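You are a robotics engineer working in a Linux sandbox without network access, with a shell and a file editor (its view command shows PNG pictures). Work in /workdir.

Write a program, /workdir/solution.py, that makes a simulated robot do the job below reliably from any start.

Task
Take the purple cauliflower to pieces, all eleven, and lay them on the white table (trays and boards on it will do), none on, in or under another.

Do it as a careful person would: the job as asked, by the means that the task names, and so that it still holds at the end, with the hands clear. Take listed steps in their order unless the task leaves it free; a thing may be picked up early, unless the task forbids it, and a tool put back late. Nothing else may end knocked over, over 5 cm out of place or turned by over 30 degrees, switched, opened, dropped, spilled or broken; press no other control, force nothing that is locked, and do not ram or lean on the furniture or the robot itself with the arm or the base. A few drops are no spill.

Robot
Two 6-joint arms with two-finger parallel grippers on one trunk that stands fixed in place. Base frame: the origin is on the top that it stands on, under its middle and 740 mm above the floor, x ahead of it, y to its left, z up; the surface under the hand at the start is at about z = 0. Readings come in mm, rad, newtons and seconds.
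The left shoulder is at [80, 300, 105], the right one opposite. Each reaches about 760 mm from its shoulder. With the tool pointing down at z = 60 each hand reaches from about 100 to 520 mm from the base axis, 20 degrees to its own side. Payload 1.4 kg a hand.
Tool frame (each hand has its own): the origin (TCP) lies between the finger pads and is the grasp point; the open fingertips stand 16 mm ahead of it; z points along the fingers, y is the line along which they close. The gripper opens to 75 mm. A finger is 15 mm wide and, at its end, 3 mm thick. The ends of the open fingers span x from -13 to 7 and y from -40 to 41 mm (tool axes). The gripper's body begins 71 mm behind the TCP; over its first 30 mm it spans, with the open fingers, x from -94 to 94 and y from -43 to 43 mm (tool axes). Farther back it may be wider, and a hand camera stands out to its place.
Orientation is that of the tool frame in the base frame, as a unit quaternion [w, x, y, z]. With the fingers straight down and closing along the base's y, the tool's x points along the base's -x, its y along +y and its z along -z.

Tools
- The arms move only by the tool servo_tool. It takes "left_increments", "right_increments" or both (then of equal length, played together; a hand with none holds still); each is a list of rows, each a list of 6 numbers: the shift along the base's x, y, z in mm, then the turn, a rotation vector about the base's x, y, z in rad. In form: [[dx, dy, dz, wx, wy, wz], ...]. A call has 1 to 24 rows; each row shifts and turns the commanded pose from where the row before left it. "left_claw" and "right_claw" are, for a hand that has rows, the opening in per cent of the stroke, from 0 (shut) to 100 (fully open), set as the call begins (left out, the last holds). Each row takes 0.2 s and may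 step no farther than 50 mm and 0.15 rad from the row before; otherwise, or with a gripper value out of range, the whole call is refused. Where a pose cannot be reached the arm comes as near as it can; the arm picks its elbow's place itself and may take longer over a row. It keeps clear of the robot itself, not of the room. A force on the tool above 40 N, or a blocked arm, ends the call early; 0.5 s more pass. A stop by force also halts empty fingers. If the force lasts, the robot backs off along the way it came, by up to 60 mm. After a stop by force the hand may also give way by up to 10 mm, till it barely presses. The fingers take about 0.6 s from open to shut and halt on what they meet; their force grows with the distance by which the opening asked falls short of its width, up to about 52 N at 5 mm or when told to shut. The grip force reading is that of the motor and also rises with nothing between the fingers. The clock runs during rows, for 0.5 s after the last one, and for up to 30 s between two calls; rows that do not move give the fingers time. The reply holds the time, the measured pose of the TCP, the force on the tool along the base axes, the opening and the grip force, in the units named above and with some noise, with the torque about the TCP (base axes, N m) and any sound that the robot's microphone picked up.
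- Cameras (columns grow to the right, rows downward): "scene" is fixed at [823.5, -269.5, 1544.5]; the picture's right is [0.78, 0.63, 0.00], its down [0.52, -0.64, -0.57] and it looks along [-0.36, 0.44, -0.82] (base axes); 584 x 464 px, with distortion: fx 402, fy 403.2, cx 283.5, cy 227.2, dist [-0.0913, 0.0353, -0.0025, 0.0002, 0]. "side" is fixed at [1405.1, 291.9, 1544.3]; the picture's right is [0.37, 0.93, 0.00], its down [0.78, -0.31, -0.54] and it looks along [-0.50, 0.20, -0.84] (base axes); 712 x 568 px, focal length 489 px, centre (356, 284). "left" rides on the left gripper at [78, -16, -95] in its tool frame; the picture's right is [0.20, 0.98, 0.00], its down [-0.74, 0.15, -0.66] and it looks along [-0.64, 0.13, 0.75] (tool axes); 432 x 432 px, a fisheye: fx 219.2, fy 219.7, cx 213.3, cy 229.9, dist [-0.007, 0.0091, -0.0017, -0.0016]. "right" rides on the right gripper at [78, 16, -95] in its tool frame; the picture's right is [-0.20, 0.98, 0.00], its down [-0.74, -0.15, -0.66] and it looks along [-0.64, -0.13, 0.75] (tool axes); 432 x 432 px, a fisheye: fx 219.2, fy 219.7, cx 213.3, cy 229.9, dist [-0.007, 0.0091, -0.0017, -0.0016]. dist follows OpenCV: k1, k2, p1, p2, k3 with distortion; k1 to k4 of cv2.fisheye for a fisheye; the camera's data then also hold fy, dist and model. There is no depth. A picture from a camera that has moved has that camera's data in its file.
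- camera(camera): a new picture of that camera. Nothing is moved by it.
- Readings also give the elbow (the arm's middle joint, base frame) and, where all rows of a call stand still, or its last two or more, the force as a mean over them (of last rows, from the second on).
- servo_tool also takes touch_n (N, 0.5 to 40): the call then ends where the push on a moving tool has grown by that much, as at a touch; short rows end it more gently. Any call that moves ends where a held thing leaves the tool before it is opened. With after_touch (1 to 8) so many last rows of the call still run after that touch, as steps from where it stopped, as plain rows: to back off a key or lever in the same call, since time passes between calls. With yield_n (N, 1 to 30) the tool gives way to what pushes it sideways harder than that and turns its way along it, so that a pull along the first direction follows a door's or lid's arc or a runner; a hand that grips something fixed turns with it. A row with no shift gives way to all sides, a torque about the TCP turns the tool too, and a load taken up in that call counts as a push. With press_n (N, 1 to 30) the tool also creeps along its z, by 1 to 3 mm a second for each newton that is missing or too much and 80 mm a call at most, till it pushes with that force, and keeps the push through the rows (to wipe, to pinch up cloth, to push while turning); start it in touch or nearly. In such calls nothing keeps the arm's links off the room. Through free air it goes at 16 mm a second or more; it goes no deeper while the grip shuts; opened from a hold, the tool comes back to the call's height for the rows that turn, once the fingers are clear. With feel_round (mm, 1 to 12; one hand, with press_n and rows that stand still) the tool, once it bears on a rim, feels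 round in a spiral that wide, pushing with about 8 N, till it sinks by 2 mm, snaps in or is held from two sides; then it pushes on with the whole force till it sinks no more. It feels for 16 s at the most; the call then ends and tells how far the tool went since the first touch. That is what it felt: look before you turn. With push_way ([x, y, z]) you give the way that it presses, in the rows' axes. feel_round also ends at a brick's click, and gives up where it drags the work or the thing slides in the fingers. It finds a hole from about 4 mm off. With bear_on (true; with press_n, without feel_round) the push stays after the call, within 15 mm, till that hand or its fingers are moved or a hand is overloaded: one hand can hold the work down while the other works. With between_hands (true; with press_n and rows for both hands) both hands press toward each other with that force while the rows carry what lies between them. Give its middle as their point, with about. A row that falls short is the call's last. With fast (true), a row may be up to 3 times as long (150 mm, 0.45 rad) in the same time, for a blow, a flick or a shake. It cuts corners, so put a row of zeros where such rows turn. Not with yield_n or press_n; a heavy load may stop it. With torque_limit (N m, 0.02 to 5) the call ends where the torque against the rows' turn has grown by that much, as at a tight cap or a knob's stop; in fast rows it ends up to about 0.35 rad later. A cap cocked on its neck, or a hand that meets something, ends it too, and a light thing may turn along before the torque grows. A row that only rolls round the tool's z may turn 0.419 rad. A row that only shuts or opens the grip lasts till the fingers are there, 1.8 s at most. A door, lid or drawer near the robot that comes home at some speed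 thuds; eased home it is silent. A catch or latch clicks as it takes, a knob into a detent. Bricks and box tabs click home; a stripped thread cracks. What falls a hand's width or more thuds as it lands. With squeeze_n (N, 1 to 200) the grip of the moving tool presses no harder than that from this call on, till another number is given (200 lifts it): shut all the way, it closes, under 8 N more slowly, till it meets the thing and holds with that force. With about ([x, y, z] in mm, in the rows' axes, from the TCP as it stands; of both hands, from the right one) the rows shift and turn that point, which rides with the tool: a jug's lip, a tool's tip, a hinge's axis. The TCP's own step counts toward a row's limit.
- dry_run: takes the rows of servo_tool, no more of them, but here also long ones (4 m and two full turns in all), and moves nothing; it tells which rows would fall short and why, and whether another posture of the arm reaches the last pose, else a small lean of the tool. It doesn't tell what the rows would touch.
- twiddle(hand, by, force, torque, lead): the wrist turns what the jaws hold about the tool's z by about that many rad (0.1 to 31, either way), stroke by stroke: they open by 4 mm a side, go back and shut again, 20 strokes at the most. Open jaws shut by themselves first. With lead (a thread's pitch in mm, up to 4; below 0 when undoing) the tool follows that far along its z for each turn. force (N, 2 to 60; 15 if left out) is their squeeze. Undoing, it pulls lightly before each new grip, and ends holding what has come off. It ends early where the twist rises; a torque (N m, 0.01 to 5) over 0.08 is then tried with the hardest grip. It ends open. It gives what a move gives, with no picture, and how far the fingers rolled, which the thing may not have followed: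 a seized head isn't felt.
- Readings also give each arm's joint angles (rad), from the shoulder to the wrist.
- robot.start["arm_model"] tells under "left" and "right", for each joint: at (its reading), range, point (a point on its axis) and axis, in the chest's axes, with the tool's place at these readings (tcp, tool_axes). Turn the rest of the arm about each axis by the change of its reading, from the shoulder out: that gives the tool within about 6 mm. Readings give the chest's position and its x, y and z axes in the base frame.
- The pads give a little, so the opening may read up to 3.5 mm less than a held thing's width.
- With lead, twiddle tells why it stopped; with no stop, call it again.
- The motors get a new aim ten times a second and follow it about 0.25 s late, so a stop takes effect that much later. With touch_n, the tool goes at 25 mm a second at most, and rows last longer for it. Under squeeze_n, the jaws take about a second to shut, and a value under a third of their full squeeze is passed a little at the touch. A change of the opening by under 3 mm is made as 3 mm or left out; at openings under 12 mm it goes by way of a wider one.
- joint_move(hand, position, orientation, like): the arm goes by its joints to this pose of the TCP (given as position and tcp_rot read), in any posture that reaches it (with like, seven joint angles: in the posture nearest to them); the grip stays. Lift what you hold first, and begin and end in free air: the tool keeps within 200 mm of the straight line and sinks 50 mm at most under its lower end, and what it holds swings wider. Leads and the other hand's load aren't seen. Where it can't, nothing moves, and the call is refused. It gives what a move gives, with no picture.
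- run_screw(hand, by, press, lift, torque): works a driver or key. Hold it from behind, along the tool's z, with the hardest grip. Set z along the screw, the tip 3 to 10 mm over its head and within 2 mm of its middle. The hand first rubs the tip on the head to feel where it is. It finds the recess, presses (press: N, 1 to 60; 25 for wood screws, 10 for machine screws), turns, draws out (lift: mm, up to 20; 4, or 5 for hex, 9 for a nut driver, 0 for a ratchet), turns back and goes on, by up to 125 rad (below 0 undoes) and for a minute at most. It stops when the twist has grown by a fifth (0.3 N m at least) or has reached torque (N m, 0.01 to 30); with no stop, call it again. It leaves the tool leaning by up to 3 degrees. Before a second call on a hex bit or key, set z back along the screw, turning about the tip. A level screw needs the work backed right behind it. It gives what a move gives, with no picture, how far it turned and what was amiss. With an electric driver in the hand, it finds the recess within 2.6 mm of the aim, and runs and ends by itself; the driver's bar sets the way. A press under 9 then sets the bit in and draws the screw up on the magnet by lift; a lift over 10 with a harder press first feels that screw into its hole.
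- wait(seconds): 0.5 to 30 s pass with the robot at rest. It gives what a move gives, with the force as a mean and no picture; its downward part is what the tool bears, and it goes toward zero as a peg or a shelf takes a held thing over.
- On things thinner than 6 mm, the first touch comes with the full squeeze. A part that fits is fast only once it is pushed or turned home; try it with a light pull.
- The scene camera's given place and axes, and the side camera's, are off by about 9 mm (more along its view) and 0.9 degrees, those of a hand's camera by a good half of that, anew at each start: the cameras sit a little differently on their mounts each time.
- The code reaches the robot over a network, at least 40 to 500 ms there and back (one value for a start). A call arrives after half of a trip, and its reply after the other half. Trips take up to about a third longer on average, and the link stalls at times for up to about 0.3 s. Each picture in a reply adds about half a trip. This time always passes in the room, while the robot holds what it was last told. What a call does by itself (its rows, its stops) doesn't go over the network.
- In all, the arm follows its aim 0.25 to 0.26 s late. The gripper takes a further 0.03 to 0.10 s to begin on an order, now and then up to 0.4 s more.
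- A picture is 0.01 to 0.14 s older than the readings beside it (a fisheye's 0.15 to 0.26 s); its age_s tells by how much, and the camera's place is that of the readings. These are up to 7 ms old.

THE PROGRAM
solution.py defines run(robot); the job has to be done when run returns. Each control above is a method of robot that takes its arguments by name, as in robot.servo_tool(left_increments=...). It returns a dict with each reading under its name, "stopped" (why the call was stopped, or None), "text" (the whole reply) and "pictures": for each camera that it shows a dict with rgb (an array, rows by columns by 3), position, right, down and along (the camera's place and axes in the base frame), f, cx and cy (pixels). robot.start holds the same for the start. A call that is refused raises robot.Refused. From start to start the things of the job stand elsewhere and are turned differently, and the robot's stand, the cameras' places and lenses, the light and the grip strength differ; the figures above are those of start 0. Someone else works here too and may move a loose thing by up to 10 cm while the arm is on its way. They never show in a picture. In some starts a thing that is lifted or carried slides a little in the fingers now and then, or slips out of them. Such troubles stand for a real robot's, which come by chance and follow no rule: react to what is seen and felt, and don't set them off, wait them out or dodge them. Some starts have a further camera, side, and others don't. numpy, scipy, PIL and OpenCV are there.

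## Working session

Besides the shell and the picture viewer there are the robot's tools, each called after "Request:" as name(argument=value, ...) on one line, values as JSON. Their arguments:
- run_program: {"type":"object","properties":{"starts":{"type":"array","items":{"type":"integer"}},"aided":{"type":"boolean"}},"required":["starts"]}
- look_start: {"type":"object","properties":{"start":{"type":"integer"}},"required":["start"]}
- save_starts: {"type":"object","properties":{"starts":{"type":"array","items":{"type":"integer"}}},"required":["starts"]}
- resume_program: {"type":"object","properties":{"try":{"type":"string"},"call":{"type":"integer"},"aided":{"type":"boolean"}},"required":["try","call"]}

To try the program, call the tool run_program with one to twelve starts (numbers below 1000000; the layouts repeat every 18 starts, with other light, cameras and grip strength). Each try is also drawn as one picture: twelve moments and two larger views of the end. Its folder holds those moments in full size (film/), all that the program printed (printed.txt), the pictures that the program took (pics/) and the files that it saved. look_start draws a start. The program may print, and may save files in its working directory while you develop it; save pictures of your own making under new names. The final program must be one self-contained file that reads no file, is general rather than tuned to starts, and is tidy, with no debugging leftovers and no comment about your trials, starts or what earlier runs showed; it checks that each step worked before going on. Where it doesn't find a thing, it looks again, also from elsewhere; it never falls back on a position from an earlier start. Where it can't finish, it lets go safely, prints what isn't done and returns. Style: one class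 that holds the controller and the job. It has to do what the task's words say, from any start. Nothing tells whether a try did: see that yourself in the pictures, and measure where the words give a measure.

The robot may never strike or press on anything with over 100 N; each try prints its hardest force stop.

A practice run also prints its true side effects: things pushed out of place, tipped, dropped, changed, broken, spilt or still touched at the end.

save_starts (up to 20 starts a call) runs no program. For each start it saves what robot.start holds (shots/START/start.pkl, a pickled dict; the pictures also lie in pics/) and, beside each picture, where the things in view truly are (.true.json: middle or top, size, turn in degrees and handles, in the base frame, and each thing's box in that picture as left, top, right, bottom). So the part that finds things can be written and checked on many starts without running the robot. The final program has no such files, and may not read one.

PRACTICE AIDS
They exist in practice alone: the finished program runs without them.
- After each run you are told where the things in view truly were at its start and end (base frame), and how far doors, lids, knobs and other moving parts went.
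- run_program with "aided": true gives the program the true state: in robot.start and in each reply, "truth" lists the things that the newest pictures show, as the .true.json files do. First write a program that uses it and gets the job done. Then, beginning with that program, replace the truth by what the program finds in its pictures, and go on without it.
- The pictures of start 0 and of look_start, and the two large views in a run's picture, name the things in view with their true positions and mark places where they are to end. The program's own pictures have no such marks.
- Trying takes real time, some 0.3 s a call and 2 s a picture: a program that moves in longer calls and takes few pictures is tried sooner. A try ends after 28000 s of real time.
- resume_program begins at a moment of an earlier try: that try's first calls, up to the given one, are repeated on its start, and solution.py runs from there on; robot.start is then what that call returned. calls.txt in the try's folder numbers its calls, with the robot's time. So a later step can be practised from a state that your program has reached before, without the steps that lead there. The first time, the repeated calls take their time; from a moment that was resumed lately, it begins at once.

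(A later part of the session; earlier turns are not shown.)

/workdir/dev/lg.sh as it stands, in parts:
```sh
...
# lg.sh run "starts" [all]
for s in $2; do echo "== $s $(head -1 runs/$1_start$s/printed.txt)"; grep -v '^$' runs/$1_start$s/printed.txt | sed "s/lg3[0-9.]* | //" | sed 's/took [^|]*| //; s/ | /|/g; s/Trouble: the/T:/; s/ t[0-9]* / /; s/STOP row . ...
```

Request:
run_program(starts=[139,140,141,142,143,144,145,146], aided=true)

```text
start 139: the program ran to its end; ended at 4679 s after 1076 calls; force stops 0; side effects: none; picture: runs/170_start139/film.png
truly, at the start (base frame, mm): white table top [345.0, -31.0, 0.0], turned 90.0 degrees; purple cauliflower middle [201.0, 0.0, 31.0], turned 98.0 degrees; purple floret middle [192.0, 62.0, 30.0], turned 98.0 degrees; purple floret middle [195.0, 51.0, 55.0], turned 98.0 degrees; purple floret middle [218.0, 53.0, 33.0], turned 98.0 degrees; purple floret middle [198.0, 25.0, 71.0], turned 98.0 degrees; purple floret middle [221.0, 32.0, 56.0], turned 98.0 degrees; purple floret middle [236.0, 30.0, 32.0], turned 98.0 degrees; purple floret middle [208.0, -1.0, 67.0], turned 98.0 degrees; purple floret middle [235.0, 4.0, 38.0], turned 98.0 degrees; purple floret middle [207.0, -19.0, 55.0], turned 98.0 degrees; purple floret middle [225.0, -16.0, 35.0], turned 98.0 degrees; yellow parts board middle [216.0, 23.0, 6.0], turned -82.0 degrees
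truly, at the end (base frame, mm): white table top [345.0, -31.0, 0.0], turned 90.0 degrees; purple cauliflower middle [364.0, 22.0, 65.0], turned -137.0 degrees; purple floret middle [322.0, -20.0, 48.0], turned -137.0 degrees; purple floret middle [424.0, 201.0, 27.0], turned -90.0 degrees; purple floret middle [336.0, -9.0, 28.0], turned -137.0 degrees; purple floret middle [337.0, 154.0, 14.0], turned 171.0 degrees; purple floret middle [337.0, 23.0, 29.0], turned -137.0 degrees; purple floret middle [360.0, 7.0, 21.0], turned -137.0 degrees; purple floret middle [509.0, -281.0, 14.0], turned 127.0 degrees; purple floret middle [373.0, 29.0, 31.0], turned -137.0 degrees; purple floret middle [546.0, 251.0, 20.0], turned -102.0 degrees; purple floret middle [517.0, 157.0, 20.0], turned -2.0 degrees; yellow parts board middle [216.0, 23.0, 6.0], turned -82.0 degrees

start 140: the program ran to its end; ended at 4473 s after 1074 calls; force stops 0; side effects: none; picture: runs/170_start140/film.png
truly, at the start (base frame, mm): white table top [345.0, -31.0, 0.0], turned 90.0 degrees; purple cauliflower middle [201.0, -46.0, 31.0], turned 95.0 degrees; purple floret middle [196.0, 16.0, 30.0], turned 95.0 degrees; purple floret middle [198.0, 5.0, 55.0], turned 95.0 degrees; purple floret middle [221.0, 6.0, 33.0], turned 95.0 degrees; purple floret middle [199.0, -21.0, 71.0], turned 95.0 degrees; purple floret middle [223.0, -15.0, 56.0], turned 95.0 degrees; purple floret middle [238.0, -18.0, 32.0], turned 95.0 degrees; purple floret middle [209.0, -47.0, 67.0], turned 95.0 degrees; purple floret middle [235.0, -44.0, 38.0], turned 95.0 degrees; purple floret middle [206.0, -65.0, 55.0], turned 95.0 degrees; purple floret middle [225.0, -63.0, 35.0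], turned 95.0 degrees; yellow parts board middle [217.0, -23.0, 6.0], turned -85.0 degrees
truly, at the end (base frame, mm): white table top [345.0, -31.0, 0.0], turned 90.0 degrees; purple cauliflower middle [342.0, -1.0, 66.0], turned -82.0 degrees; purple floret middle [351.0, -53.0, 34.0], turned -82.0 degrees; purple floret middle [486.0, -151.0, 27.0], turned -59.0 degrees; purple floret middle [359.0, -30.0, 22.0], turned -82.0 degrees; purple floret middle [329.0, 162.0, 14.0], turned 168.0 degrees; purple floret middle [338.0, -7.0, 22.0], turned -82.0 degrees; purple floret middle [365.0, -1.0, 26.0], turned -82.0 degrees; purple floret middle [396.0, -246.0, 20.0], turned -75.0 degrees; purple floret middle [424.0, 155.0, 13.0], turned -86.0 degrees; purple floret middle [374.0, 255.0, 14.0], turned -87.0 degrees; purple floret middle [499.0, 229.0, 20.0], turned 8.0 degrees; yellow parts board middle [217.0, -24.0, 6.0], turned -85.0 degrees

start 141: the program ran to its end; ended at 2487 s after 782 calls; force stops 0; side effects: none; picture: runs/170_start141/film.png
truly, at the start (base frame, mm): white table top [345.0, -81.0, 0.0], turned 90.0 degrees; purple cauliflower middle [194.0, -41.0, 31.0], turned 95.0 degrees; purple floret middle [190.0, 21.0, 30.0], turned 95.0 degrees; purple floret middle [192.0, 10.0, 55.0], turned 95.0 degrees; purple floret middle [215.0, 11.0, 33.0], turned 95.0 degrees; purple floret middle [193.0, -16.0, 71.0], turned 95.0 degrees; purple floret middle [217.0, -10.0, 56.0], turned 95.0 degrees; purple floret middle [232.0, -13.0, 32.0], turned 95.0 degrees; purple floret middle [202.0, -42.0, 67.0], turned 95.0 degrees; purple floret middle [229.0, -39.0, 38.0], turned 95.0 degrees; purple floret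 middle [199.0, -60.0, 55.0], turned 95.0 degrees; purple floret middle [218.0, -58.0, 35.0], turned 95.0 degrees; yellow parts board middle [211.0, -19.0, 6.0], turned -85.0 degrees; crank knob middle [305.0, -300.0, -222.0], turned 90.0 degrees; grinding ring middle [310.0, 145.0, -231.0], turned -90.0 degrees; blue parts board middle [305.0, -215.0, -244.0], turned -90.0 degrees
truly, at the end (base frame, mm): white table top [345.0, -81.0, 0.0], turned 90.0 degrees; purple cauliflower middle [307.0, 56.0, 29.0], turned -36.0 degrees; purple floret middle [357.0, 20.0, 28.0], turned -36.0 degrees; purple floret middle [370.0, -236.0, 27.0], turned -65.0 degrees; purple floret middle [361.0, 46.0, 22.0], turned -36.0 degrees; purple floret middle [436.0, 252.0, 14.0], turned 179.0 degrees; purple floret middle [498.0, -58.0, 16.0], turned -92.0 degrees; purple floret middle [350.0, 73.0, 21.0], turned -36.0 degrees; purple floret middle [460.0, -250.0, 20.0], turned -79.0 degrees; purple floret middle [400.0, -134.0, 13.0], turned -37.0 degrees; purple floret middle [524.0, -168.0, 14.0], turned -61.0 degrees; yellow parts board middle [211.0, -19.0, 6.0], turned -85.0 degrees

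start 142: the program ran to its end; ended at 2301 s after 535 calls; force stops 0; side effects: none; picture: runs/170_start142/film.png
truly, at the start (base frame, mm): white table top [345.0, -31.0, 0.0], turned 90.0 degrees; purple cauliflower middle [199.0, 7.0, 31.0], turned 107.0 degrees; purple floret middle [185.0, 56.0, 55.0], turned 107.0 degrees; purple floret middle [192.0, 31.0, 71.0], turned 107.0 degrees; purple floret middle [214.0, 42.0, 56.0], turned 107.0 degrees; purple floret middle [229.0, 42.0, 32.0], turned 107.0 degrees; purple floret middle [206.0, 7.0, 67.0], turned 107.0 degrees; purple floret middle [232.0, 16.0, 38.0], turned 107.0 degrees; purple floret middle [207.0, -11.0, 55.0], turned 107.0 degrees; purple floret middle [225.0, -5.0, 35.0], turned 107.0 degrees; yellow parts board middle [210.0, 32.0, 6.0], turned -73.0 degrees
truly, at the end (base frame, mm): white table top [345.0, -31.0, 0.0], turned 90.0 degrees; purple cauliflower middle [460.0, 176.0, 40.0], turned -60.0 degrees; purple floret middle [471.0, 160.0, 98.0], turned -60.0 degrees; purple floret middle [348.0, -224.0, 21.0], turned -39.0 degrees; purple floret middle [487.0, 148.0, 79.0], turned -60.0 degrees; purple floret middle [308.0, 208.0, 14.0], turned 159.0 degrees; purple floret middle [471.0, 135.0, 56.0], turned -60.0 degrees; purple floret middle [496.0, 149.0, 51.0], turned -60.0 degrees; purple floret middle [417.0, -258.0, 20.0], turned -81.0 degrees; purple floret middle [484.0, 154.0, 28.0], turned -60.0 degrees; purple floret middle [447.0, 160.0, 16.0], turned -60.0 degrees; purple floret middle [473.0, 168.0, 14.0], turned -60.0 degrees; yellow parts board middle [210.0, 32.0, 6.0], turned -73.0 degrees

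start 143: the program ran to its end; ended at 3839 s after 733 calls; force stops 0; side effects: none; picture: runs/170_start143/film.png
truly, at the start (base frame, mm): white table top [345.0, 69.0, 0.0], turned 90.0 degrees; purple cauliflower middle [187.0, -8.0, 31.0], turned 104.0 degrees; purple floret middle [176.0, 42.0, 55.0], turned 104.0 degrees; purple floret middle [198.0, 46.0, 33.0], turned 104.0 degrees; purple floret middle [181.0, 16.0, 71.0], turned 104.0 degrees; purple floret middle [203.0, 26.0, 56.0], turned 104.0 degrees; purple floret middle [219.0, 26.0, 32.0], turned 104.0 degrees; purple floret middle [195.0, -8.0, 67.0], turned 104.0 degrees; purple floret middle [220.0, -1.0, 38.0], turned 104.0 degrees; purple floret middle [195.0, -26.0, 55.0], turned 104.0 degrees; purple floret middle [213.0, -21.0, 35.0], turned 104.0 degrees; yellow parts board middle [199.0, 17.0, 6.0], turned -76.0 degrees; vinegar cruet middle [275.0, -690.0, 46.0], turned 90.0 degrees
truly, at the end (base frame, mm): white table top [345.0, 69.0, 0.0], turned 90.0 degrees; purple cauliflower middle [424.0, 71.0, 40.0], turned -115.0 degrees; purple floret middle [417.0, 52.0, 98.0], turned -115.0 degrees; purple floret middle [401.0, -237.0, 14.0], turned 157.0 degrees; purple floret middle [417.0, 32.0, 79.0], turned -115.0 degrees; purple floret middle [323.0, 119.0, 14.0], turned 178.0 degrees; purple floret middle [397.0, 38.0, 56.0], turned -115.0 degrees; purple floret middle [423.0, 25.0, 51.0], turned -115.0 degrees; purple floret middle [525.0, -295.0, 14.0], turned 120.0 degrees; purple floret middle [420.0, 38.0, 28.0], turned -115.0 degrees; purple floret middle [404.0, 72.0, 16.0], turned -115.0 degrees; purple floret middle [425.0, 55.0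, 14.0], turned -115.0 degrees; yellow parts board middle [199.0, 17.0, 6.0], turned -76.0 degrees; vinegar cruet middle [275.0, -690.0, 46.0], turned 90.0 degrees

start 144: the program ran to its end; ended at 1539 s after 543 calls; force stops 1, the hardest at 41 N; side effects: none; picture: runs/170_start144/film.png
truly, at the start (base frame, mm): white table top [468.0, -45.0, 0.0], turned 0.0 degrees; purple cauliflower middle [436.0, 103.0, 31.0], turned 4.0 degrees; purple floret middle [498.0, 108.0, 30.0], turned 4.0 degrees; purple floret middle [487.0, 105.0, 55.0], turned 4.0 degrees; purple floret middle [488.0, 82.0, 33.0], turned 4.0 degrees; purple floret middle [461.0, 104.0, 71.0], turned 4.0 degrees; purple floret middle [467.0, 81.0, 56.0], turned 4.0 degrees; purple floret middle [464.0, 65.0, 32.0], turned 4.0 degrees; purple floret middle [435.0, 95.0, 67.0], turned 4.0 degrees; purple floret middle [438.0, 69.0, 38.0], turned 4.0 degrees; purple floret middle [417.0, 98.0, 55.0], turned 4.0 degrees; purple floret middle [419.0, 80.0, 35.0], turned 4.0 degrees; yellow parts board middle [458.0, 87.0, 6.0], turned -176.0 degrees; nut mill body middle [475.0, -245.0, -189.0], turned 180.0 degrees
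truly, at the end (base frame, mm): white table top [468.0, -45.0, 0.0], turned 0.0 degrees; purple cauliflower middle [306.0, 81.0, 48.0], turned -140.0 degrees; purple floret middle [264.0, 44.0, 74.0], turned -140.0 degrees; purple floret middle [561.0, 249.0, 14.0], turned 160.0 degrees; purple floret middle [281.0, 32.0, 56.0], turned -140.0 degrees; purple floret middle [447.0, 245.0, 13.0], turned -99.0 degrees; purple floret middle [283.0, 47.0, 29.0], turned -140.0 degrees; purple floret middle [306.0, 35.0, 40.0], turned -140.0 degrees; purple floret middle [345.0, 252.0, 20.0], turned -71.0 degrees; purple floret middle [318.0, 55.0, 27.0], turned -140.0 degrees; purple floret middle [308.0, 92.0, 19.0], turned -140.0 degrees; purple floret middle [327.0, 75.0, 28.0], turned -140.0 degrees; yellow parts board middle [459.0, 87.0, 6.0], turned -176.0 degrees
truly, parts that move: window handle turns from 0 (shut) to 90 (open) degrees: 0 at the start, 0 to 0 on the way, 0 at the end

start 145: the program ran to its end; ended at 1640 s after 447 calls; force stops 0; side effects: none; picture: runs/170_start145/film.png
truly, at the start (base frame, mm): white table top [345.0, -31.0, 0.0], turned 90.0 degrees; purple cauliflower middle [187.0, -32.0, 31.0], turned 87.0 degrees; purple floret middle [191.0, 30.0, 30.0], turned 87.0 degrees; purple floret middle [191.0, 19.0, 55.0], turned 87.0 degrees; purple floret middle [214.0, 17.0, 33.0], turned 87.0 degrees; purple floret middle [189.0, -7.0, 71.0], turned 87.0 degrees; purple floret middle [213.0, -5.0, 56.0], turned 87.0 degrees; purple floret middle [194.0, -34.0, 67.0], turned 87.0 degrees; purple floret middle [189.0, -52.0, 55.0], turned 87.0 degrees; purple floret middle [208.0, -52.0, 35.0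], turned 87.0 degrees; crank knob middle [305.0, -250.0, -222.0], turned 90.0 degrees; yellow parts board middle [206.0, -12.0, 6.0], turned -93.0 degrees; grinding ring middle [310.0, 195.0, -231.0], turned -90.0 degrees; green hopper middle [395.0, -140.0, -220.0], turned -90.0 degrees; feed paddle middle [310.0, 115.0, -231.0], turned -90.0 degrees; blue parts board middle [305.0, -165.0, -244.0], turned -90.0 degrees
truly, at the end (base frame, mm): white table top [345.0, -31.0, 0.0], turned 90.0 degrees; purple cauliflower middle [245.0, 1.0, 60.0], turned -39.0 degrees; purple floret middle [289.0, -34.0, 86.0], turned -39.0 degrees; purple floret middle [398.0, -240.0, 21.0], turned -22.0 degrees; purple floret middle [298.0, -15.0, 68.0], turned -39.0 degrees; purple floret middle [452.0, 252.0, 14.0], turned 168.0 degrees; purple floret middle [282.0, -16.0, 41.0], turned -39.0 degrees; purple floret middle [290.0, 9.0, 52.0], turned -39.0 degrees; purple floret middle [449.0, -257.0, 20.0], turned -76.0 degrees; purple floret middle [268.0, 17.0, 39.0], turned -39.0 degrees; purple floret middle [233.0, 1.0, 31.0], turned -39.0 degrees; purple floret middle [247.0, 23.0, 40.0], turned -39.0 degrees; yellow parts board middle [206.0, -12.0, 6.0], turned -93.0 degrees; catch drawer middle [235.0, 30.0, -222.0], turned -90.0 degrees; grinding cone middle [220.0, 115.0, -232.0], turned -90.0 degrees; bearing wheel middle [220.0, 195.0, -233.0], turned -90.0 degrees

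start 146: the program ran to its end; ended at 2087 s after 841 calls; force stops 0; side effects: cf core broken; picture: runs/170_start146/film.png
truly, at the start (base frame, mm): white table top [345.0, -31.0, 0.0], turned 90.0 degrees; purple cauliflower middle [202.0, -36.0, 31.0], turned 114.0 degrees; purple floret middle [177.0, 21.0, 30.0], turned 114.0 degrees; purple floret middle [183.0, 11.0, 55.0], turned 114.0 degrees; purple floret middle [204.0, 20.0, 33.0], turned 114.0 degrees; purple floret middle [193.0, -13.0, 71.0], turned 114.0 degrees; purple floret middle [213.0, 0.0, 56.0], turned 114.0 degrees; purple floret middle [228.0, 3.0, 32.0], turned 114.0 degrees; purple floret middle [210.0, -35.0, 67.0], turned 114.0 degrees; purple floret middle [234.0, -23.0, 38.0], turned 114.0 degrees; purple floret middle [213.0, -52.0, 55.0], turned 114.0 degrees; purple floret middle [231.0, -44.0, 35.0], turned 114.0 degrees; yellow parts board middle [210.0, -9.0, 6.0], turned -66.0 degrees
truly, at the end (base frame, mm): white table top [345.0, -31.0, 0.0], turned 90.0 degrees; purple cauliflower middle [349.0, 43.0, 9.0], turned 80.0 degrees; purple floret middle [358.0, 103.0, 17.0], turned 80.0 degrees; purple floret middle [419.0, -11.0, 21.0], turned -73.0 degrees; purple floret middle [167.0, 56.0, 28.0], turned 117.0 degrees; purple floret middle [307.0, 154.0, 14.0], turned 164.0 degrees; purple floret middle [442.0, 162.0, 16.0], turned -138.0 degrees; purple floret middle [252.0, 240.0, 27.0], turned 166.0 degrees; purple floret middle [516.0, -251.0, 14.0], turned 120.0 degrees; purple floret middle [441.0, 265.0, 13.0], turned -77.0 degrees; purple floret middle [271.0, -185.0, 14.0], turned 152.0 degrees; purple floret middle [347.0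, 245.0, 20.0], turned 12.0 degrees; yellow parts board middle [210.0, -9.0, 6.0], turned -66.0 degrees
truly, parts that move: window handle turns from 0 (shut) to 90 (open) degrees: 0 at the start, 0 to 0 on the way, 0 at the end
```

```bash
cd /workdir && cp dev/final_v8.py solution.py; r=$(ls runs | tail -1 | cut -c1-3); for s in 139 140 141 142 143 144 145 146; do echo "== $s $(head -1 runs/${r}_start$s/printed.txt)"; grep -v '^$' runs/${r}_start$s/printed.txt | grep -oE '@[0-9]+ DROP [A-K]*|id [lr] [^|]*|Trouble: .*|^END.*|Not .*|CRASH.*|[A-JS][lr] f[0-9.]* s-?1 c[0-9]*|SETDOWN' | sed 's/Trouble: the/T:/; s/Trouble: test drop//; s/ f[0-9.]* s-\?1//; s/ yaw-\?[0-9]*//; s/True \([0-9.,]*\) [-0-9,]* /\1 /' | tr '\n' '|' | cut -c1-1500; echo; done
```

```text
== 139 key k5259
id l 221,-4,30 0.67,0.00 up -0.01,-0.01,1.00 |Dl c0|Gr c0|@125 DROP ABCEFHIJK||id l 474,68,30 0.55,0.49 up -0.33,0.72,-0.61 |Sl c5|T: fingers met nothing|id l 479,56,30 0.48,0.72 up -0.43,0.81,-0.39 |Sl c5|@296 DROP ACEFHK||id l 308,44,30 False 0.27,0.27 |id l 347,57,30 False 0.32,0.27 |id l 312,54,30 False 0.39,0.28 |id r 295,-19,30 False 0.00,0.32 |id l 321,51,30 False 0.24,0.32 |id r 305,-8,30 False 0.00,0.40 |id l 313,158,30 False 0.33,0.37 |id l 307,42,30 False 0.25,0.28 |id l 312,55,30 False 0.31,0.30 |id l 311,164,30 0.52,0.34 up 0.01,0.88,-0.47 |T: head is out of reach|id l 306,39,30 False 0.30,0.33 |id l 347,56,30 False 0.00,0.30 |id l 310,53,30 False 0.00,0.31 |id r 296,-19,30 False 0.00,0.29 |id l 322,51,30 False 0.27,0.36 |id r 306,-9,30 0.00,0.56 up -0.20,0.95,-0.22 |Sl c6|T: fingers met nothing|id l 309,39,30 False 0.36,0.34 |id l 350,56,30 False 0.30,0.32 |id l 314,54,30 False 0.32,0.31 |id l 323,50,30 False 0.27,0.33 |id r 466,-276,30 False 0.37,0.23 |id l 515,148,30 False 0.31,0.21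 |id r 464,-263,30 False 0.42,0.19 |id r 331,53,30 False 0.00,0.40 |id r 472,-295,30 False 0.31,0.21 |id l 425,207,30 False 0.35,0.17 |id l 308,160,30 False 0.32,0.34 |id l 324,49,30 False 0.29,0.33 |id r 304,-4,30 False 0.00,0.50 |id r 468,-295,30 False 0.48,0.27 |T: head is not to be found|id l 308,38,30 False 0.30,0.24 |id l 313,54,30 False 0.35,0.29 |id l 351,56,30 False 0.30,0.27 |id r 293,-19,30 False 0.00,0.28 |id l 325,50,30 False 0.29,0.30 |id r 303,-8,30 False 0.00,0.37 |i

== 140 key k5854
id l 224,-21,30 0.61,0.00 up 0.00,-0.00,1.00 |Dl c1|Gr c1|@148 DROP ACEFHIJK||id l 321,61,30 False 0.00,0.28 |id r 360,4,30 False 0.41,0.43 |Trouble: no place to look from|Trouble: no place to look from|id r 397,-245,30 False 0.37,0.14 |id r 518,-166,30 False 0.34,0.13 |id l 296,177,30 False 0.26,0.24 |id r 394,-229,30 False 0.45,0.20 |id r 391,-252,30 False 0.37,0.22 |id r 506,-154,30 False 0.44,0.12 |Trouble: no place to look from|Trouble: no place to look from|id r 501,-149,30 False 0.42,0.17 |id r 395,-248,30 False 0.39,0.19 |T: head is not to be found|id l 320,61,30 False 0.30,0.33 |id r 360,4,30 False 0.26,0.38 |Trouble: no place to look from|Trouble: no place to look from|id r 399,-247,30 False 0.34,0.17 |id r 520,-168,30 False 0.33,0.17 |id l 296,177,30 False 0.30,0.26 |id r 505,-155,30 False 0.46,0.16 |id r 506,-154,30 False 0.36,0.17 |id r 392,-252,30 False 0.40,0.13 |Trouble: no place to look from|Trouble: no place to look from|id r 394,-248,30 False 0.39,0.19 |id r 501,-149,30 False 0.44,0.20 |T: head is not to be found|id l 322,61,30 False 0.27,0.36 |id r 360,4,30 0.63,0.55 up 0.34,0.89,-0.31 |T: head is out of reach|id l 321,61,30 False 0.00,0.32 |id r 360,4,30 0.64,0.33 up 0.36,0.88,-0.29 |Sl c34|T: fingers met nothing|T: arm did not arrive|@466 DROP ACEFK||id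 l 347,68,30 False 0.42,0.50 |Trouble: no place to look from|Trouble: no place to look from|id l 508,228,30 False 0.42,0.23 |id l 321,168,30 False 0.36,0.14 |id l 410,166,30 False 0.31,0.32 |id l 370,263,3

== 141 key k4634
id l 210,-23,30 0.66,0.00 up -0.00,-0.00,1.00 |Dl c0|Gr c1|@185 DROP ACEFHJK||id l 404,26,30 False 0.00,0.31 |id l 402,35,30 False 0.00,0.20 |id l 447,55,30 False 0.00,0.22 |Trouble: no place to look from|Trouble: no place to look from|id l 407,27,30 False 0.00,0.34 |id r 390,-252,30 False 0.42,0.21 |id l 422,261,30 False 0.35,0.25 |id l 400,34,30 False 0.00,0.23 |id r 384,-240,30 0.51,0.19 up -0.68,0.14,-0.72 |Sr c5|T: head is not where it was|id l 406,27,30 False 0.00,0.30 |id l 402,34,30 False 0.00,0.29 |id l 440,55,30 False 0.00,0.31 |Trouble: no place to look from|Trouble: no place to look from|id r 457,-245,30 False 0.41,0.24 |id l 423,257,30 False 0.39,0.19 |id l 423,262,30 False 0.32,0.28 |id l 402,34,30 0.00,0.56 up -0.28,0.93,-0.23 |Sr c7|T: fingers met nothing|id l 405,28,30 False 0.00,0.34 |id l 402,37,30 0.00,0.62 up -0.31,0.89,-0.32 |Sr c7|@422 DROP ACFK||Trouble: no place to look from|Trouble: no place to look from|id r 387,-258,30 False 0.48,0.27 |id l 425,249,30 False 0.41,0.45 |id l 386,-122,30 0.61,0.20 up -0.02,-0.04,1.00 |T: head is out of reach|Trouble: no place to look from|Trouble: no place to look from|id r 385,-257,30 False 0.49,0.29 |id r 477,-54,30 0.61,0.20 up 0.60,0.67,-0.43 |T: head is out of reach|Trouble: no place to look from|Trouble: no place to look from|id l 425,249,30 False 0.32,0.32 |id r 454,-254,30 False 0.45,0.25 |id l 291,-176,30 0.54,0.21 up -0.70,0.18,-0.69 |Sl c8|T: head is not where it was|id r 490,-132,30 False 0.38,0.17 |Troubl

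== 142 key k5476
id l 207,8,30 0.73,0.00 up -0.01,0.00,1.00 |Dl c0|Gr c2|@155 DROP ACEFHIJK||id r 324,35,30 False 0.00,0.32 |Trouble: no place to look from|id l 292,229,30 False 0.27,0.21 |id r 407,-224,30 False 0.37,0.25 |id r 397,-209,30 False 0.34,0.23 |id l 290,231,30 False 0.34,0.18 |id r 373,-210,30 False 0.42,0.25 |id r 421,-242,30 False 0.36,0.27 |id l 286,230,30 False 0.34,0.21 |Trouble: no place to look from|id r 419,-244,30 False 0.38,0.00 |T: head is not to be found|id r 324,34,30 False 0.00,0.36 |Trouble: no place to look from|id l 292,229,30 False 0.34,0.22 |id r 406,-223,30 False 0.40,0.27 |id r 397,-207,30 False 0.42,0.15 |id r 290,231,30 False 0.00,0.26 |id r 373,-212,30 False 0.35,0.19 |id r 324,32,30 False 0.00,0.36 |id l 286,230,30 False 0.32,0.24 |Trouble: no place to look from|id r 419,-244,30 False 0.46,0.22 |T: head is not to be found|id r 324,34,30 0.00,0.68 up 0.47,0.37,-0.80 |T: head is out of reach|id r 324,34,30 False 0.31,0.32 |Trouble: no place to look from|id r 408,-225,30 False 0.40,0.25 |id r 292,229,30 False 0.00,0.28 |id l 290,232,30 False 0.34,0.23 |id r 397,-209,30 False 0.31,0.00 |id r 324,36,30 False 0.00,0.31 |id r 373,-210,30 False 0.43,0.15 |id l 286,230,30 False 0.28,0.24 |Trouble: no place to look from|id r 419,-244,30 False 0.38,0.28 |T: head is not to be found|id r 325,34,30 0.00,0.78 up 0.47,0.44,-0.77 |T: head is out of reach|id r 324,34,30 0.00,0.51 up 0.37,0.91,-0.20 |Sr c32|T: arm did not arrive|T: arm did not arrive|T: arm did not arrive|T:

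== 143 key k5548
id l 190,9,30 0.72,0.00 up -0.00,0.01,1.00 |Dl c0|Gr c1|@143 DROP ACEFHIJK||id l 335,-6,30 0.65,0.22 up 0.06,0.87,-0.49 |Sr c6|T: arm did not arrive|T: arm did not arrive|T: arm did not arrive|SETDOWN|id l 502,-8,30 False 0.00,0.37 |id l 423,5,30 False 0.50,0.31 |id r 536,-41,30 False 0.00,0.28 |id r 442,82,30 False 0.41,0.22 |Trouble: no place to look from|id r 534,-77,30 False 0.00,0.09 |Trouble: no place to look from|id r 461,68,30 False 0.39,0.35 |id l 315,128,30 False 0.32,0.31 |id l 377,93,30 False 0.31,0.31 |id l 413,18,30 False 0.49,0.22 |id r 403,-194,30 False 0.39,0.13 |id r 398,-225,30 False 0.32,0.07 |id r 508,-290,30 False 0.37,0.23 |Trouble: no place to look from|id r 532,-76,30 False 0.00,0.13 |Trouble: no place to look from|id r 416,-213,30 False 0.24,0.17 |id r 517,-288,30 False 0.47,0.20 |T: head is not to be found|id l 503,-7,30 False 0.46,0.33 |id l 425,6,30 False 0.50,0.32 |id r 539,-38,30 False 0.00,0.21 |id r 444,83,30 False 0.48,0.30 |Trouble: no place to look from|id r 530,-78,30 False 0.00,0.07 |Trouble: no place to look from|id r 463,65,30 False 0.36,0.19 |id r 400,-210,30 False 0.38,0.20 |id r 316,129,30 False 0.00,0.22 |id r 538,-42,30 False 0.00,0.32 |id r 397,-193,30 False 0.25,0.26 |id r 508,-291,30 False 0.25,0.22 |id r 436,77,30 False 0.39,0.23 |Trouble: no place to look from|id r 534,-82,30 False 0.00,0.15 |Trouble: no place to look from|id r 517,-287,30 False 0.46,0.17 |id r 423,92,30 False 0.40,0.21 |T: head is not to be found|id l 504,-8,

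== 144 key k4708
id l 479,79,30 0.66,0.00 up -0.00,0.00,1.00 |Dl c13|Dr c91|Dl c2|Gl c2|@195 DROP ACEFHIJK||id l 225,55,30 0.56,0.27 up 0.23,0.90,-0.36 |Sr c6|T: fingers met nothing|T: arm did not arrive|T: arm did not arrive|T: arm did not arrive|SETDOWN|id l 266,56,30 False 0.00,0.26 |id l 267,57,30 False 0.00,0.29 |id r 267,-30,30 False 0.00,0.34 |Trouble: no place to look from|id r 274,-21,30 False 0.46,0.33 |id l 427,236,30 False 0.37,0.27 |id l 545,239,30 False 0.33,0.27 |id l 430,240,30 False 0.40,0.23 |id l 548,243,30 False 0.34,0.16 |id l 324,251,30 False 0.40,0.27 |id l 267,-28,30 False 0.36,0.26 |Trouble: no place to look from|id l 259,56,30 0.53,0.45 up -0.02,0.89,-0.45 |Sl c5|T: fingers met nothing|id l 258,47,30 False 0.00,0.29 |id l 257,48,30 False 0.00,0.26 |id r 281,-35,30 0.00,0.53 up 0.20,0.84,-0.50 |Sr c29|T: fingers met nothing|id l 275,10,30 0.61,0.71 up -0.04,0.82,-0.57 |Sl c5|T: fingers met nothing|id l 274,7,30 0.65,0.65 up -0.04,0.81,-0.58 |Sl c5|T: fingers met nothing|id l 273,7,30 0.71,0.00 up -0.02,0.88,-0.48 |Sl c5|T: fingers met nothing|id l 273,6,30 0.66,0.61 up -0.02,0.88,-0.48 |Sl c5|T: fingers met nothing|id l 255,-8,30 0.49,0.62 up -0.07,0.81,-0.58 |Sr c11|Trouble: no free way|Trouble: no free way|Trouble: no free way|SETDOWN|T: arm was stopped on its way|T: piece fell out of the fingers|id r 280,52,30 0.62,0.17 up 0.39,0.51,-0.77 |Sl c9|T: fingers met nothing|Not done: 7 florets are still on the core.|END @543 t1539 cpu479 ACEFHIJK|

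== 145 key k5299
id l 206,-40,30 0.63,0.00 up -0.01,0.01,1.00 |Dl c1|Gr c0|@151 DROP ACEFHIJK||id r 288,-7,30 False 0.00,0.42 |Trouble: no place to look from|id l 431,261,30 False 0.36,0.12 |id r 421,-238,30 False 0.44,0.27 |id l 431,264,30 False 0.22,0.21 |id r 416,-226,30 False 0.46,0.17 |id r 426,-251,30 0.58,0.20 up 0.39,0.50,-0.77 |Sl c10|T: head is not where it was|id r 287,-9,30 False 0.00,0.31 |Trouble: no place to look from|id l 430,262,30 False 0.38,0.11 |id r 421,-238,30 False 0.44,0.25 |id r 416,-225,30 False 0.37,0.22 |id l 430,263,30 False 0.28,0.18 |id r 425,-251,30 False 0.45,0.18 |id r 288,-10,30 False 0.00,0.36 |id l 431,264,30 False 0.27,0.28 |Trouble: no place to look from|id r 433,-248,30 False 0.39,0.36 |T: head is not to be found|id r 288,-9,30 False 0.00,0.32 |Trouble: no place to look from|id r 421,-238,30 False 0.39,0.23 |id l 431,262,30 False 0.33,0.18 |id r 415,-232,30 False 0.28,0.18 |id l 430,261,30 False 0.36,0.20 |id r 425,-251,30 0.60,0.24 up 0.31,0.55,-0.77 |Sl c8|T: head is not where it was|id r 287,-10,30 False 0.00,0.35 |Trouble: no place to look from|id r 420,-238,30 0.64,0.35 up -0.10,0.90,-0.42 |Sr c8|T: head is not where it was|id r 288,-9,30 False 0.00,0.29 |Trouble: no place to look from|id r 420,-238,30 False 0.38,0.26 |id l 431,262,30 False 0.33,0.16 |id r 417,-224,30 False 0.45,0.24 |id l 431,264,30 False 0.36,0.28 |id r 426,-251,30 False 0.47,0.15 |id r 289,-8,30 False 0.00,0.33 |id l 430,264,30 False 0.37,0.37 |Trouble: no place to look from|id 

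== 146 key k5234
id l 196,5,30 0.70,0.00 up 0.01,0.01,1.00 |Dl c0|Gr c0|@175 DROP ACEFHJK||id l 360,19,30 0.58,0.36 up -0.41,0.79,-0.45 |Sl c5|@376 DROP ACFK||id l 217,106,30 0.65,0.81 up 0.09,-0.01,-1.00 |Sl c14|T: head swings in the fingers|T: head is not as it was|T: head swings in the fingers|T: head is not as it was|SETDOWN|Trouble: no place to look from|id r 460,-292,30 0.66,0.23 up -0.00,-1.00,0.01 |T: head is out of reach|Trouble: no place to look from|id r 460,-293,30 0.65,0.21 up 0.02,-0.80,0.60 |T: head is out of reach|Trouble: no place to look from|id r 460,-293,30 0.71,0.00 up 0.01,-1.00,0.00 |T: head is out of reach|Trouble: no place to look from|id r 460,-292,30 0.69,0.21 up 0.04,-1.00,0.00 |T: head is out of reach|Trouble: no place to look from|id r 460,-292,30 0.68,0.20 up 0.11,-0.99,0.01 |Ar c1|T: head is not as it was|T: head is not as it was|T: head is not as it was|SETDOWN|id l 429,-31,30 0.00,0.60 up -0.15,0.07,-0.99 |Sl c8|T: head is not where it was|id l 428,-31,30 0.72,0.00 up -0.00,-1.00,-0.00 |Sr c16|T: fingers met nothing|id l 428,-32,30 0.72,0.00 up 0.00,-1.00,0.02 |Sr c16|T: fingers met nothing|id l 429,-30,30 0.00,0.57 up -0.19,0.01,-0.98 |Sl c8|T: head is not as it was|Not done: 1 florets are still on the core.|END @841 t2087 cpu328 AK|
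```

```bash
cd /workdir && cmp solution.py dev/final_v8.py && echo same && wc solution.py && ls dev | head -80 && wc src/*.py
```

```text
same
  1952  12775 107863 solution.py
an1.py
an2.py
an3.py
an4.py
an5.py
an6.py
b.sh
base.py
build.sh
c0.pkl
c0D.pkl
c0_B.pkl
c0_B1.pkl
c0_Din.pkl
c0_Dpop.pkl
c0_G1.pkl
c0_hold.pkl
c0_hold2.pkl
c0_holdG.pkl
c0_loneA.pkl
c0_near.pkl
c0_nearH.pkl
c0_noD.pkl
c0_noDB.pkl
c0_offB.pkl
c0_offC.pkl
c0_offE.pkl
c0_offG.pkl
c0_preA.pkl
c0_preE.pkl
c0_preF.pkl
c0_preJ.pkl
c0_zH.pkl
c0_zI.pkl
c0_zJ.pkl
cal.py
cells.pkl
dome
dome.pkl
e1.py
e10.py
e11.py
e12.py
e13.py
e14.py
e15.py
e16.py
e17.py
e18.py
e19.py
e2.py
e20.py
e21.py
e22.py
e23.py
e24.py
e25.py
e26.py
e27.py
e28.py
e29.py
e3.py
e30.py
e31.py
e4.py
e40.py
e41.py
e42.py
e43.py
e44.py
e45.py
e46.py
e47.py
e5.py
e6.py
e7.py
e8.py
e9.py
ed.py
f1.py
   138   1003   7019 src/arm.py
   364   2211  19040 src/ctl.py
   106    780   6194 src/face.py
   160   1177   9073 src/find.py
    74    299   1982 src/geom.py
   101    864   5446 src/grips.py
    13     47    369 src/head.py
   610   3896  32888 src/job.py
     4      3     41 src/run.py
   102    907   5962 src/shape.py
    48    500   3394 src/stage.py
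    99    167   9254 src/tables.py
   189   1472  11019 src/vision.py
  2008  13326 111681 total
```

```bash
cd /workdir && diff -r dev/src_v8 src | head -500
```

```text
diff -r dev/src_v8/ctl.py src/ctl.py
337c337
<         It goes by the cut face if told to or if that is what shows, else by the dome. False if it is not seen there."""
---
>         It goes by a cut face if told to or if that is what shows, else by the dome. False if it is not seen there."""
341c341
<         if face or unit(apply(inv(head), camera[:3, 3]) - [15, 0, 30])[1] > 0.55:
---
>         if face or faces_shown(inv(starts[0])[:3, 3]).max() > 0.55:
diff -r dev/src_v8/face.py src/face.py
3,5c3,9
< @functools.lru_cache(None)
< def face_edges(parts):
<     """Points round what is left of the upright cut face and round its hole, the outward direction and a weight for each."""
---
> def faces_shown(eye):
>     """How squarely each cut face is turned to a point in the head's frame."""
>     return unit(MIRRORS @ eye - [15, 0, 30])[:, 1]
> 
> 
> def draw_face(parts, side):
>     """What is left of a cut face, with four pixels to the mm."""
7c11
<     for corners, value in [(FACE[name], 1) for name in set(parts) & set(FACE)] + [(HOLE, 0)]:
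---
>     for corners, value in [(corners, 1) for name, corners in sorted(FACES[side].items()) if name in parts] + [(HOLE, 0)]:
9a14,25
>     return drawn
> 
> 
> def on_face(pixels, side):
>     """The points of the head that pixels of a drawn cut face stand for."""
>     return np.insert(pixels / 4 - [60, 10], 1, 0, axis=1) @ MIRRORS[side]
> 
> 
> @functools.lru_cache(None)
> def face_edges(parts, side):
>     """Points round what is left of a cut face and round its hole, the outward direction and a weight for each."""
>     drawn = draw_face(parts, side)
13,14c29
<     points = np.c_[rim[:, 0] / 4 - 60, np.zeros(len(rim)), rim[:, 1] / 4 - 10]
<     return points, out, np.where(norm(points - [-15, 0, 17], axis=1) < 8.5, 1.5, 1)
---
>     return on_face(rim, side), out @ MIRRORS[side], np.where(norm(on_face(rim, 0) - [-15, 0, 17], axis=1) < 8.5, 1.5, 1)
18,19c33,35
<     """Fits the head's pose in the camera's frame to the edges of its cut face. Returns it, and the share that fits."""
<     points, outward, worth = face_edges(parts)
---
>     """Fits the head's pose in the camera's frame to the edges of a cut face. Returns it, and the share that fits."""
>     side = faces_shown(inv(T)[:3, 3]).argmax()
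>     points, outward, worth = face_edges(parts, side)
21c37
<     middle, start = points.mean(0), T
---
>     middle, start, pit, normal = points.mean(0), T, pit @ MIRRORS[side], Y @ MIRRORS[side]
34c50
<         along = unit(project(view, apply(T, points + 0.5 * np.cross(Y, outward))) - pixels)[..., ::-1] * [-1, 1]
---
>         along = unit(project(view, apply(T, points + 0.5 * np.cross(normal, outward))) - pixels)[..., ::-1] * [-1, 1]
89c105
<     facing = unit(inv(T)[:3, 3] - middle)[1] > 0.25  # seen edge on, the face would fit any straight edge
---
>     facing = unit(inv(T)[:3, 3] - middle) @ normal > 0.25  # seen edge on, the face would fit any straight edge
diff -r dev/src_v8/find.py src/find.py
54a55,77
> def recognise_faces(view, camera, spot, parts):
>     """Finds a head that lies with its cut faces up, and so shows little purple, by the dark slits in them."""
>     light = cv2.GaussianBlur(view.grey, (0, 0), 0.8)
>     ground = cv2.morphologyEx(light, cv2.MORPH_CLOSE, np.ones((13, 13)))
>     dark = (light < 0.8 * ground) & (ground > 0.6 * np.percentile(light, 85)) & (view.fingers + view.mask == 0)
>     real, marks, tried = cv2.GaussianBlur(dark.astype(np.float32), (0, 0), 2.5), [], []
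>     for drawn, side in ((draw_face(parts, side), side) for side in (0, 1)):
>         slits = ndimage.minimum_filter(cv2.morphologyEx(drawn, cv2.MORPH_CLOSE, np.ones((45, 45))) - drawn, 5)
>         marks.append([on_face(step * np.argwhere(area[::step, ::step])[:, ::-1], side)
>                       for area, step in ((slits, 14), (ndimage.minimum_filter(drawn, 33), 40))])
>     places = pose(np.mgrid[-100:101:5, -100:101:5, :1].reshape(3, -1).T + spot * [1, 1, 0])
>     for rest, turn in itertools.product(resting_poses(parts), np.radians(np.arange(0, 360, 10))):
>         T = inv(camera) @ places @ pose(-HEART * X, rot(turn * Z)) @ rest
>         shown = np.flatnonzero(faces_shown(inv(T[len(T) // 2])[:3, 3]) > 0.3)
>         if len(shown) and rest[2, 1] - rest[2, 2] > 0.3:
>             slit, solid = (sample(real, project(view, apply(T, np.vstack([marks[side][i] for side in shown])))) for i in (0, 1))
>             score = (np.sqrt(slit).mean(1) - 2 * solid.mean(1)) * slit.shape[1] ** 0.25
>             tried.append((score.max(), T[score.argmax()]))
>     fits = [track_face(view, T, parts, (7, 0.15)) for _, T in sorted(tried, key=lambda item: -item[0])[:8]]
>     T, score = max(fits, key=lambda fit: fit[1], default=(None, 0.0))
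>     return T, None, score
> 
> 
diff -r dev/src_v8/grips.py src/grips.py
20a21
> EYE = [78, 0, -140]  # where a hand's camera is on the way to a grip, in the grip's frame
28a30,36
> def blindness(grip, parts):
>     """How poorly a hand's camera sees the dome on the way to a grip."""
>     dome = np.isin(SHAPE.owner, list(parts))
>     in_view = dot(unit(apply(grip.pose, EYE) - SHAPE.cells[dome]), SHAPE.normals[dome]).clip(0).sum()
>     return (max(0, 350 - in_view) / 90) ** 2
> 
> 
38d45
<     dome = np.isin(SHAPE.owner, list(parts))
40,41c47
<         in_view = dot(unit(apply(grip.pose, [78, 0, -140]) - SHAPE.cells[dome]), SHAPE.normals[dome]).clip(0).sum()
<         grip.fault += (max(0, 350 - in_view) / 90) ** 2
---
>         grip.fault += blindness(grip, parts)
55a62,63
>     for grip in grips:
>         grip.fault += blindness(grip, parts) * (faces_shown(apply(grip.pose, EYE)).max() < 0.62)
64c72
<     return both_rolls([16.5, -depth, 17.5], frame(-Y, Z), 0.3, name=CORE, gap=58, push=0, fault=0, depth=depth)[hand == 'left']
---
>     return both_rolls([16.5, -depth, 17.5], frame(-Y, Z), 0.3, name=CORE, gap=67, push=0, fault=0, depth=depth)[hand == 'left']
diff -r dev/src_v8/job.py src/job.py
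35,37c35
<         if not near:
<             return False
<         board = find_board(view, camera, spot) if 'D' in self.parts else None
---
>         board = find_board(view, camera, spot) if near and 'D' in self.parts else None
45c43,45
<             fits[parts] = recognise(view, camera, near[0], parts, rests, board)
---
>             fits[parts] = recognise(view, camera, near[0], parts, rests, board) if near else (None, None, 0.0)
>             if board is None and fits[parts][2] < 0.7:
>                 fits[parts] = max(fits[parts], recognise_faces(view, camera, spot, parts), key=lambda fit: fit[2])
67,68c67,69
<         """Looks over the table, from more and more places, until the head is recognised."""
<         for target, side in (((300, 0), 0), ((450, 130), 0.7), ((450, -130), -0.7), ((230, 150), -0.7), ((230, -150), 0.7)):
---
>         """Looks over the table, from more and more places, until the head is recognised; in the end also among the loose pieces."""
>         places = ((300, 0), 0), ((450, 130), 0.7), ((450, -130), -0.7), ((230, 150), -0.7), ((230, -150), 0.7)
>         for thorough, (target, side) in itertools.product((False, True), places):
69a71
>             side += self.random.normal(0, 0.1 * self.failures[next_part(self.parts)])
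71,72c73,74
<             found = [spot for spot, size in self.look_down(hand, target) if size > 2600 or self.room_at(spot) > 60]
<             for spot in found[:2]:
---
>             found = [spot for spot, size in self.look_down(hand, target) if thorough or size > 2600 or self.room_at(spot) > 60]
>             for spot in (self.random.permutation(found) if thorough else found)[:2]:
diff -r dev/src_v8/shape.py src/shape.py
19,20c19,20
< # What each part shows on the upright cut face, as corners x, z.
< FACE = dict(
---
> # What each part shows on the upright cut face, as corners x, z, and on the underside, as corners x, -y.
> FACES = dict(
26,27c26,34
<     A=[41, 21, 58, 25, 65, 34.5, 72, 37, 81, 32, 83, 14, 82, 7, 72, 2, 66, 4, 61, 0.5, 45, 0])
< HOLE = [-22, 20, -19, 22.5, -14, 20, -8.5, 13, -15, 15.5]  # a dark pit in that face
---
>     A=[41, 21, 58, 25, 65, 34.5, 72, 37, 81, 32, 83, 14, 82, 7, 72, 2, 66, 4, 61, 0.5, 45, 0]), dict(
>     K=[-47, 0, -45, 21.5, -31, 25.5, -23, 24, -4.5, 36, 5, 39, 29, 35, 42, 20, 45, 0],
>     J=[-23, 24, -29, 32, -32, 42, -32, 53, -29, 62, -24, 64, -18, 61, -15.5, 57, -13, 47, -4.5, 36],
>     H=[-4.5, 36, -3.5, 43, -8, 53, -15.5, 57, -18, 61, -18, 69, -14, 73, 2, 75, 3.5, 71, 3, 66, -1, 54, 5, 39],
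>     F=[5, 39, 9.5, 50, 9.5, 57, 3, 66, 3.5, 71, 5, 79, 14, 83, 29, 80, 44, 70, 45, 64, 40.5, 58.5, 33, 53, 29, 43, 29, 35],
>     C=[29, 35, 37, 43, 40.5, 52, 40.5, 58.5, 45, 64, 53, 66.5, 66, 57, 72, 46, 73, 31, 63, 29.5, 54, 30.5, 47, 26, 42, 20],
>     A=[42, 20, 52, 21.5, 60, 25, 63, 29.5, 73, 31, 79, 28, 83, 19, 82, 0, 45, 0])
> MIRRORS = np.array([[X, Y, Z], [X, -Z, -Y]])  # from the upright cut face to each of the two
> HOLE = [-22, 20, -19, 22.5, -14, 20, -8.5, 13, -15, 15.5]  # a dark pit in both
```

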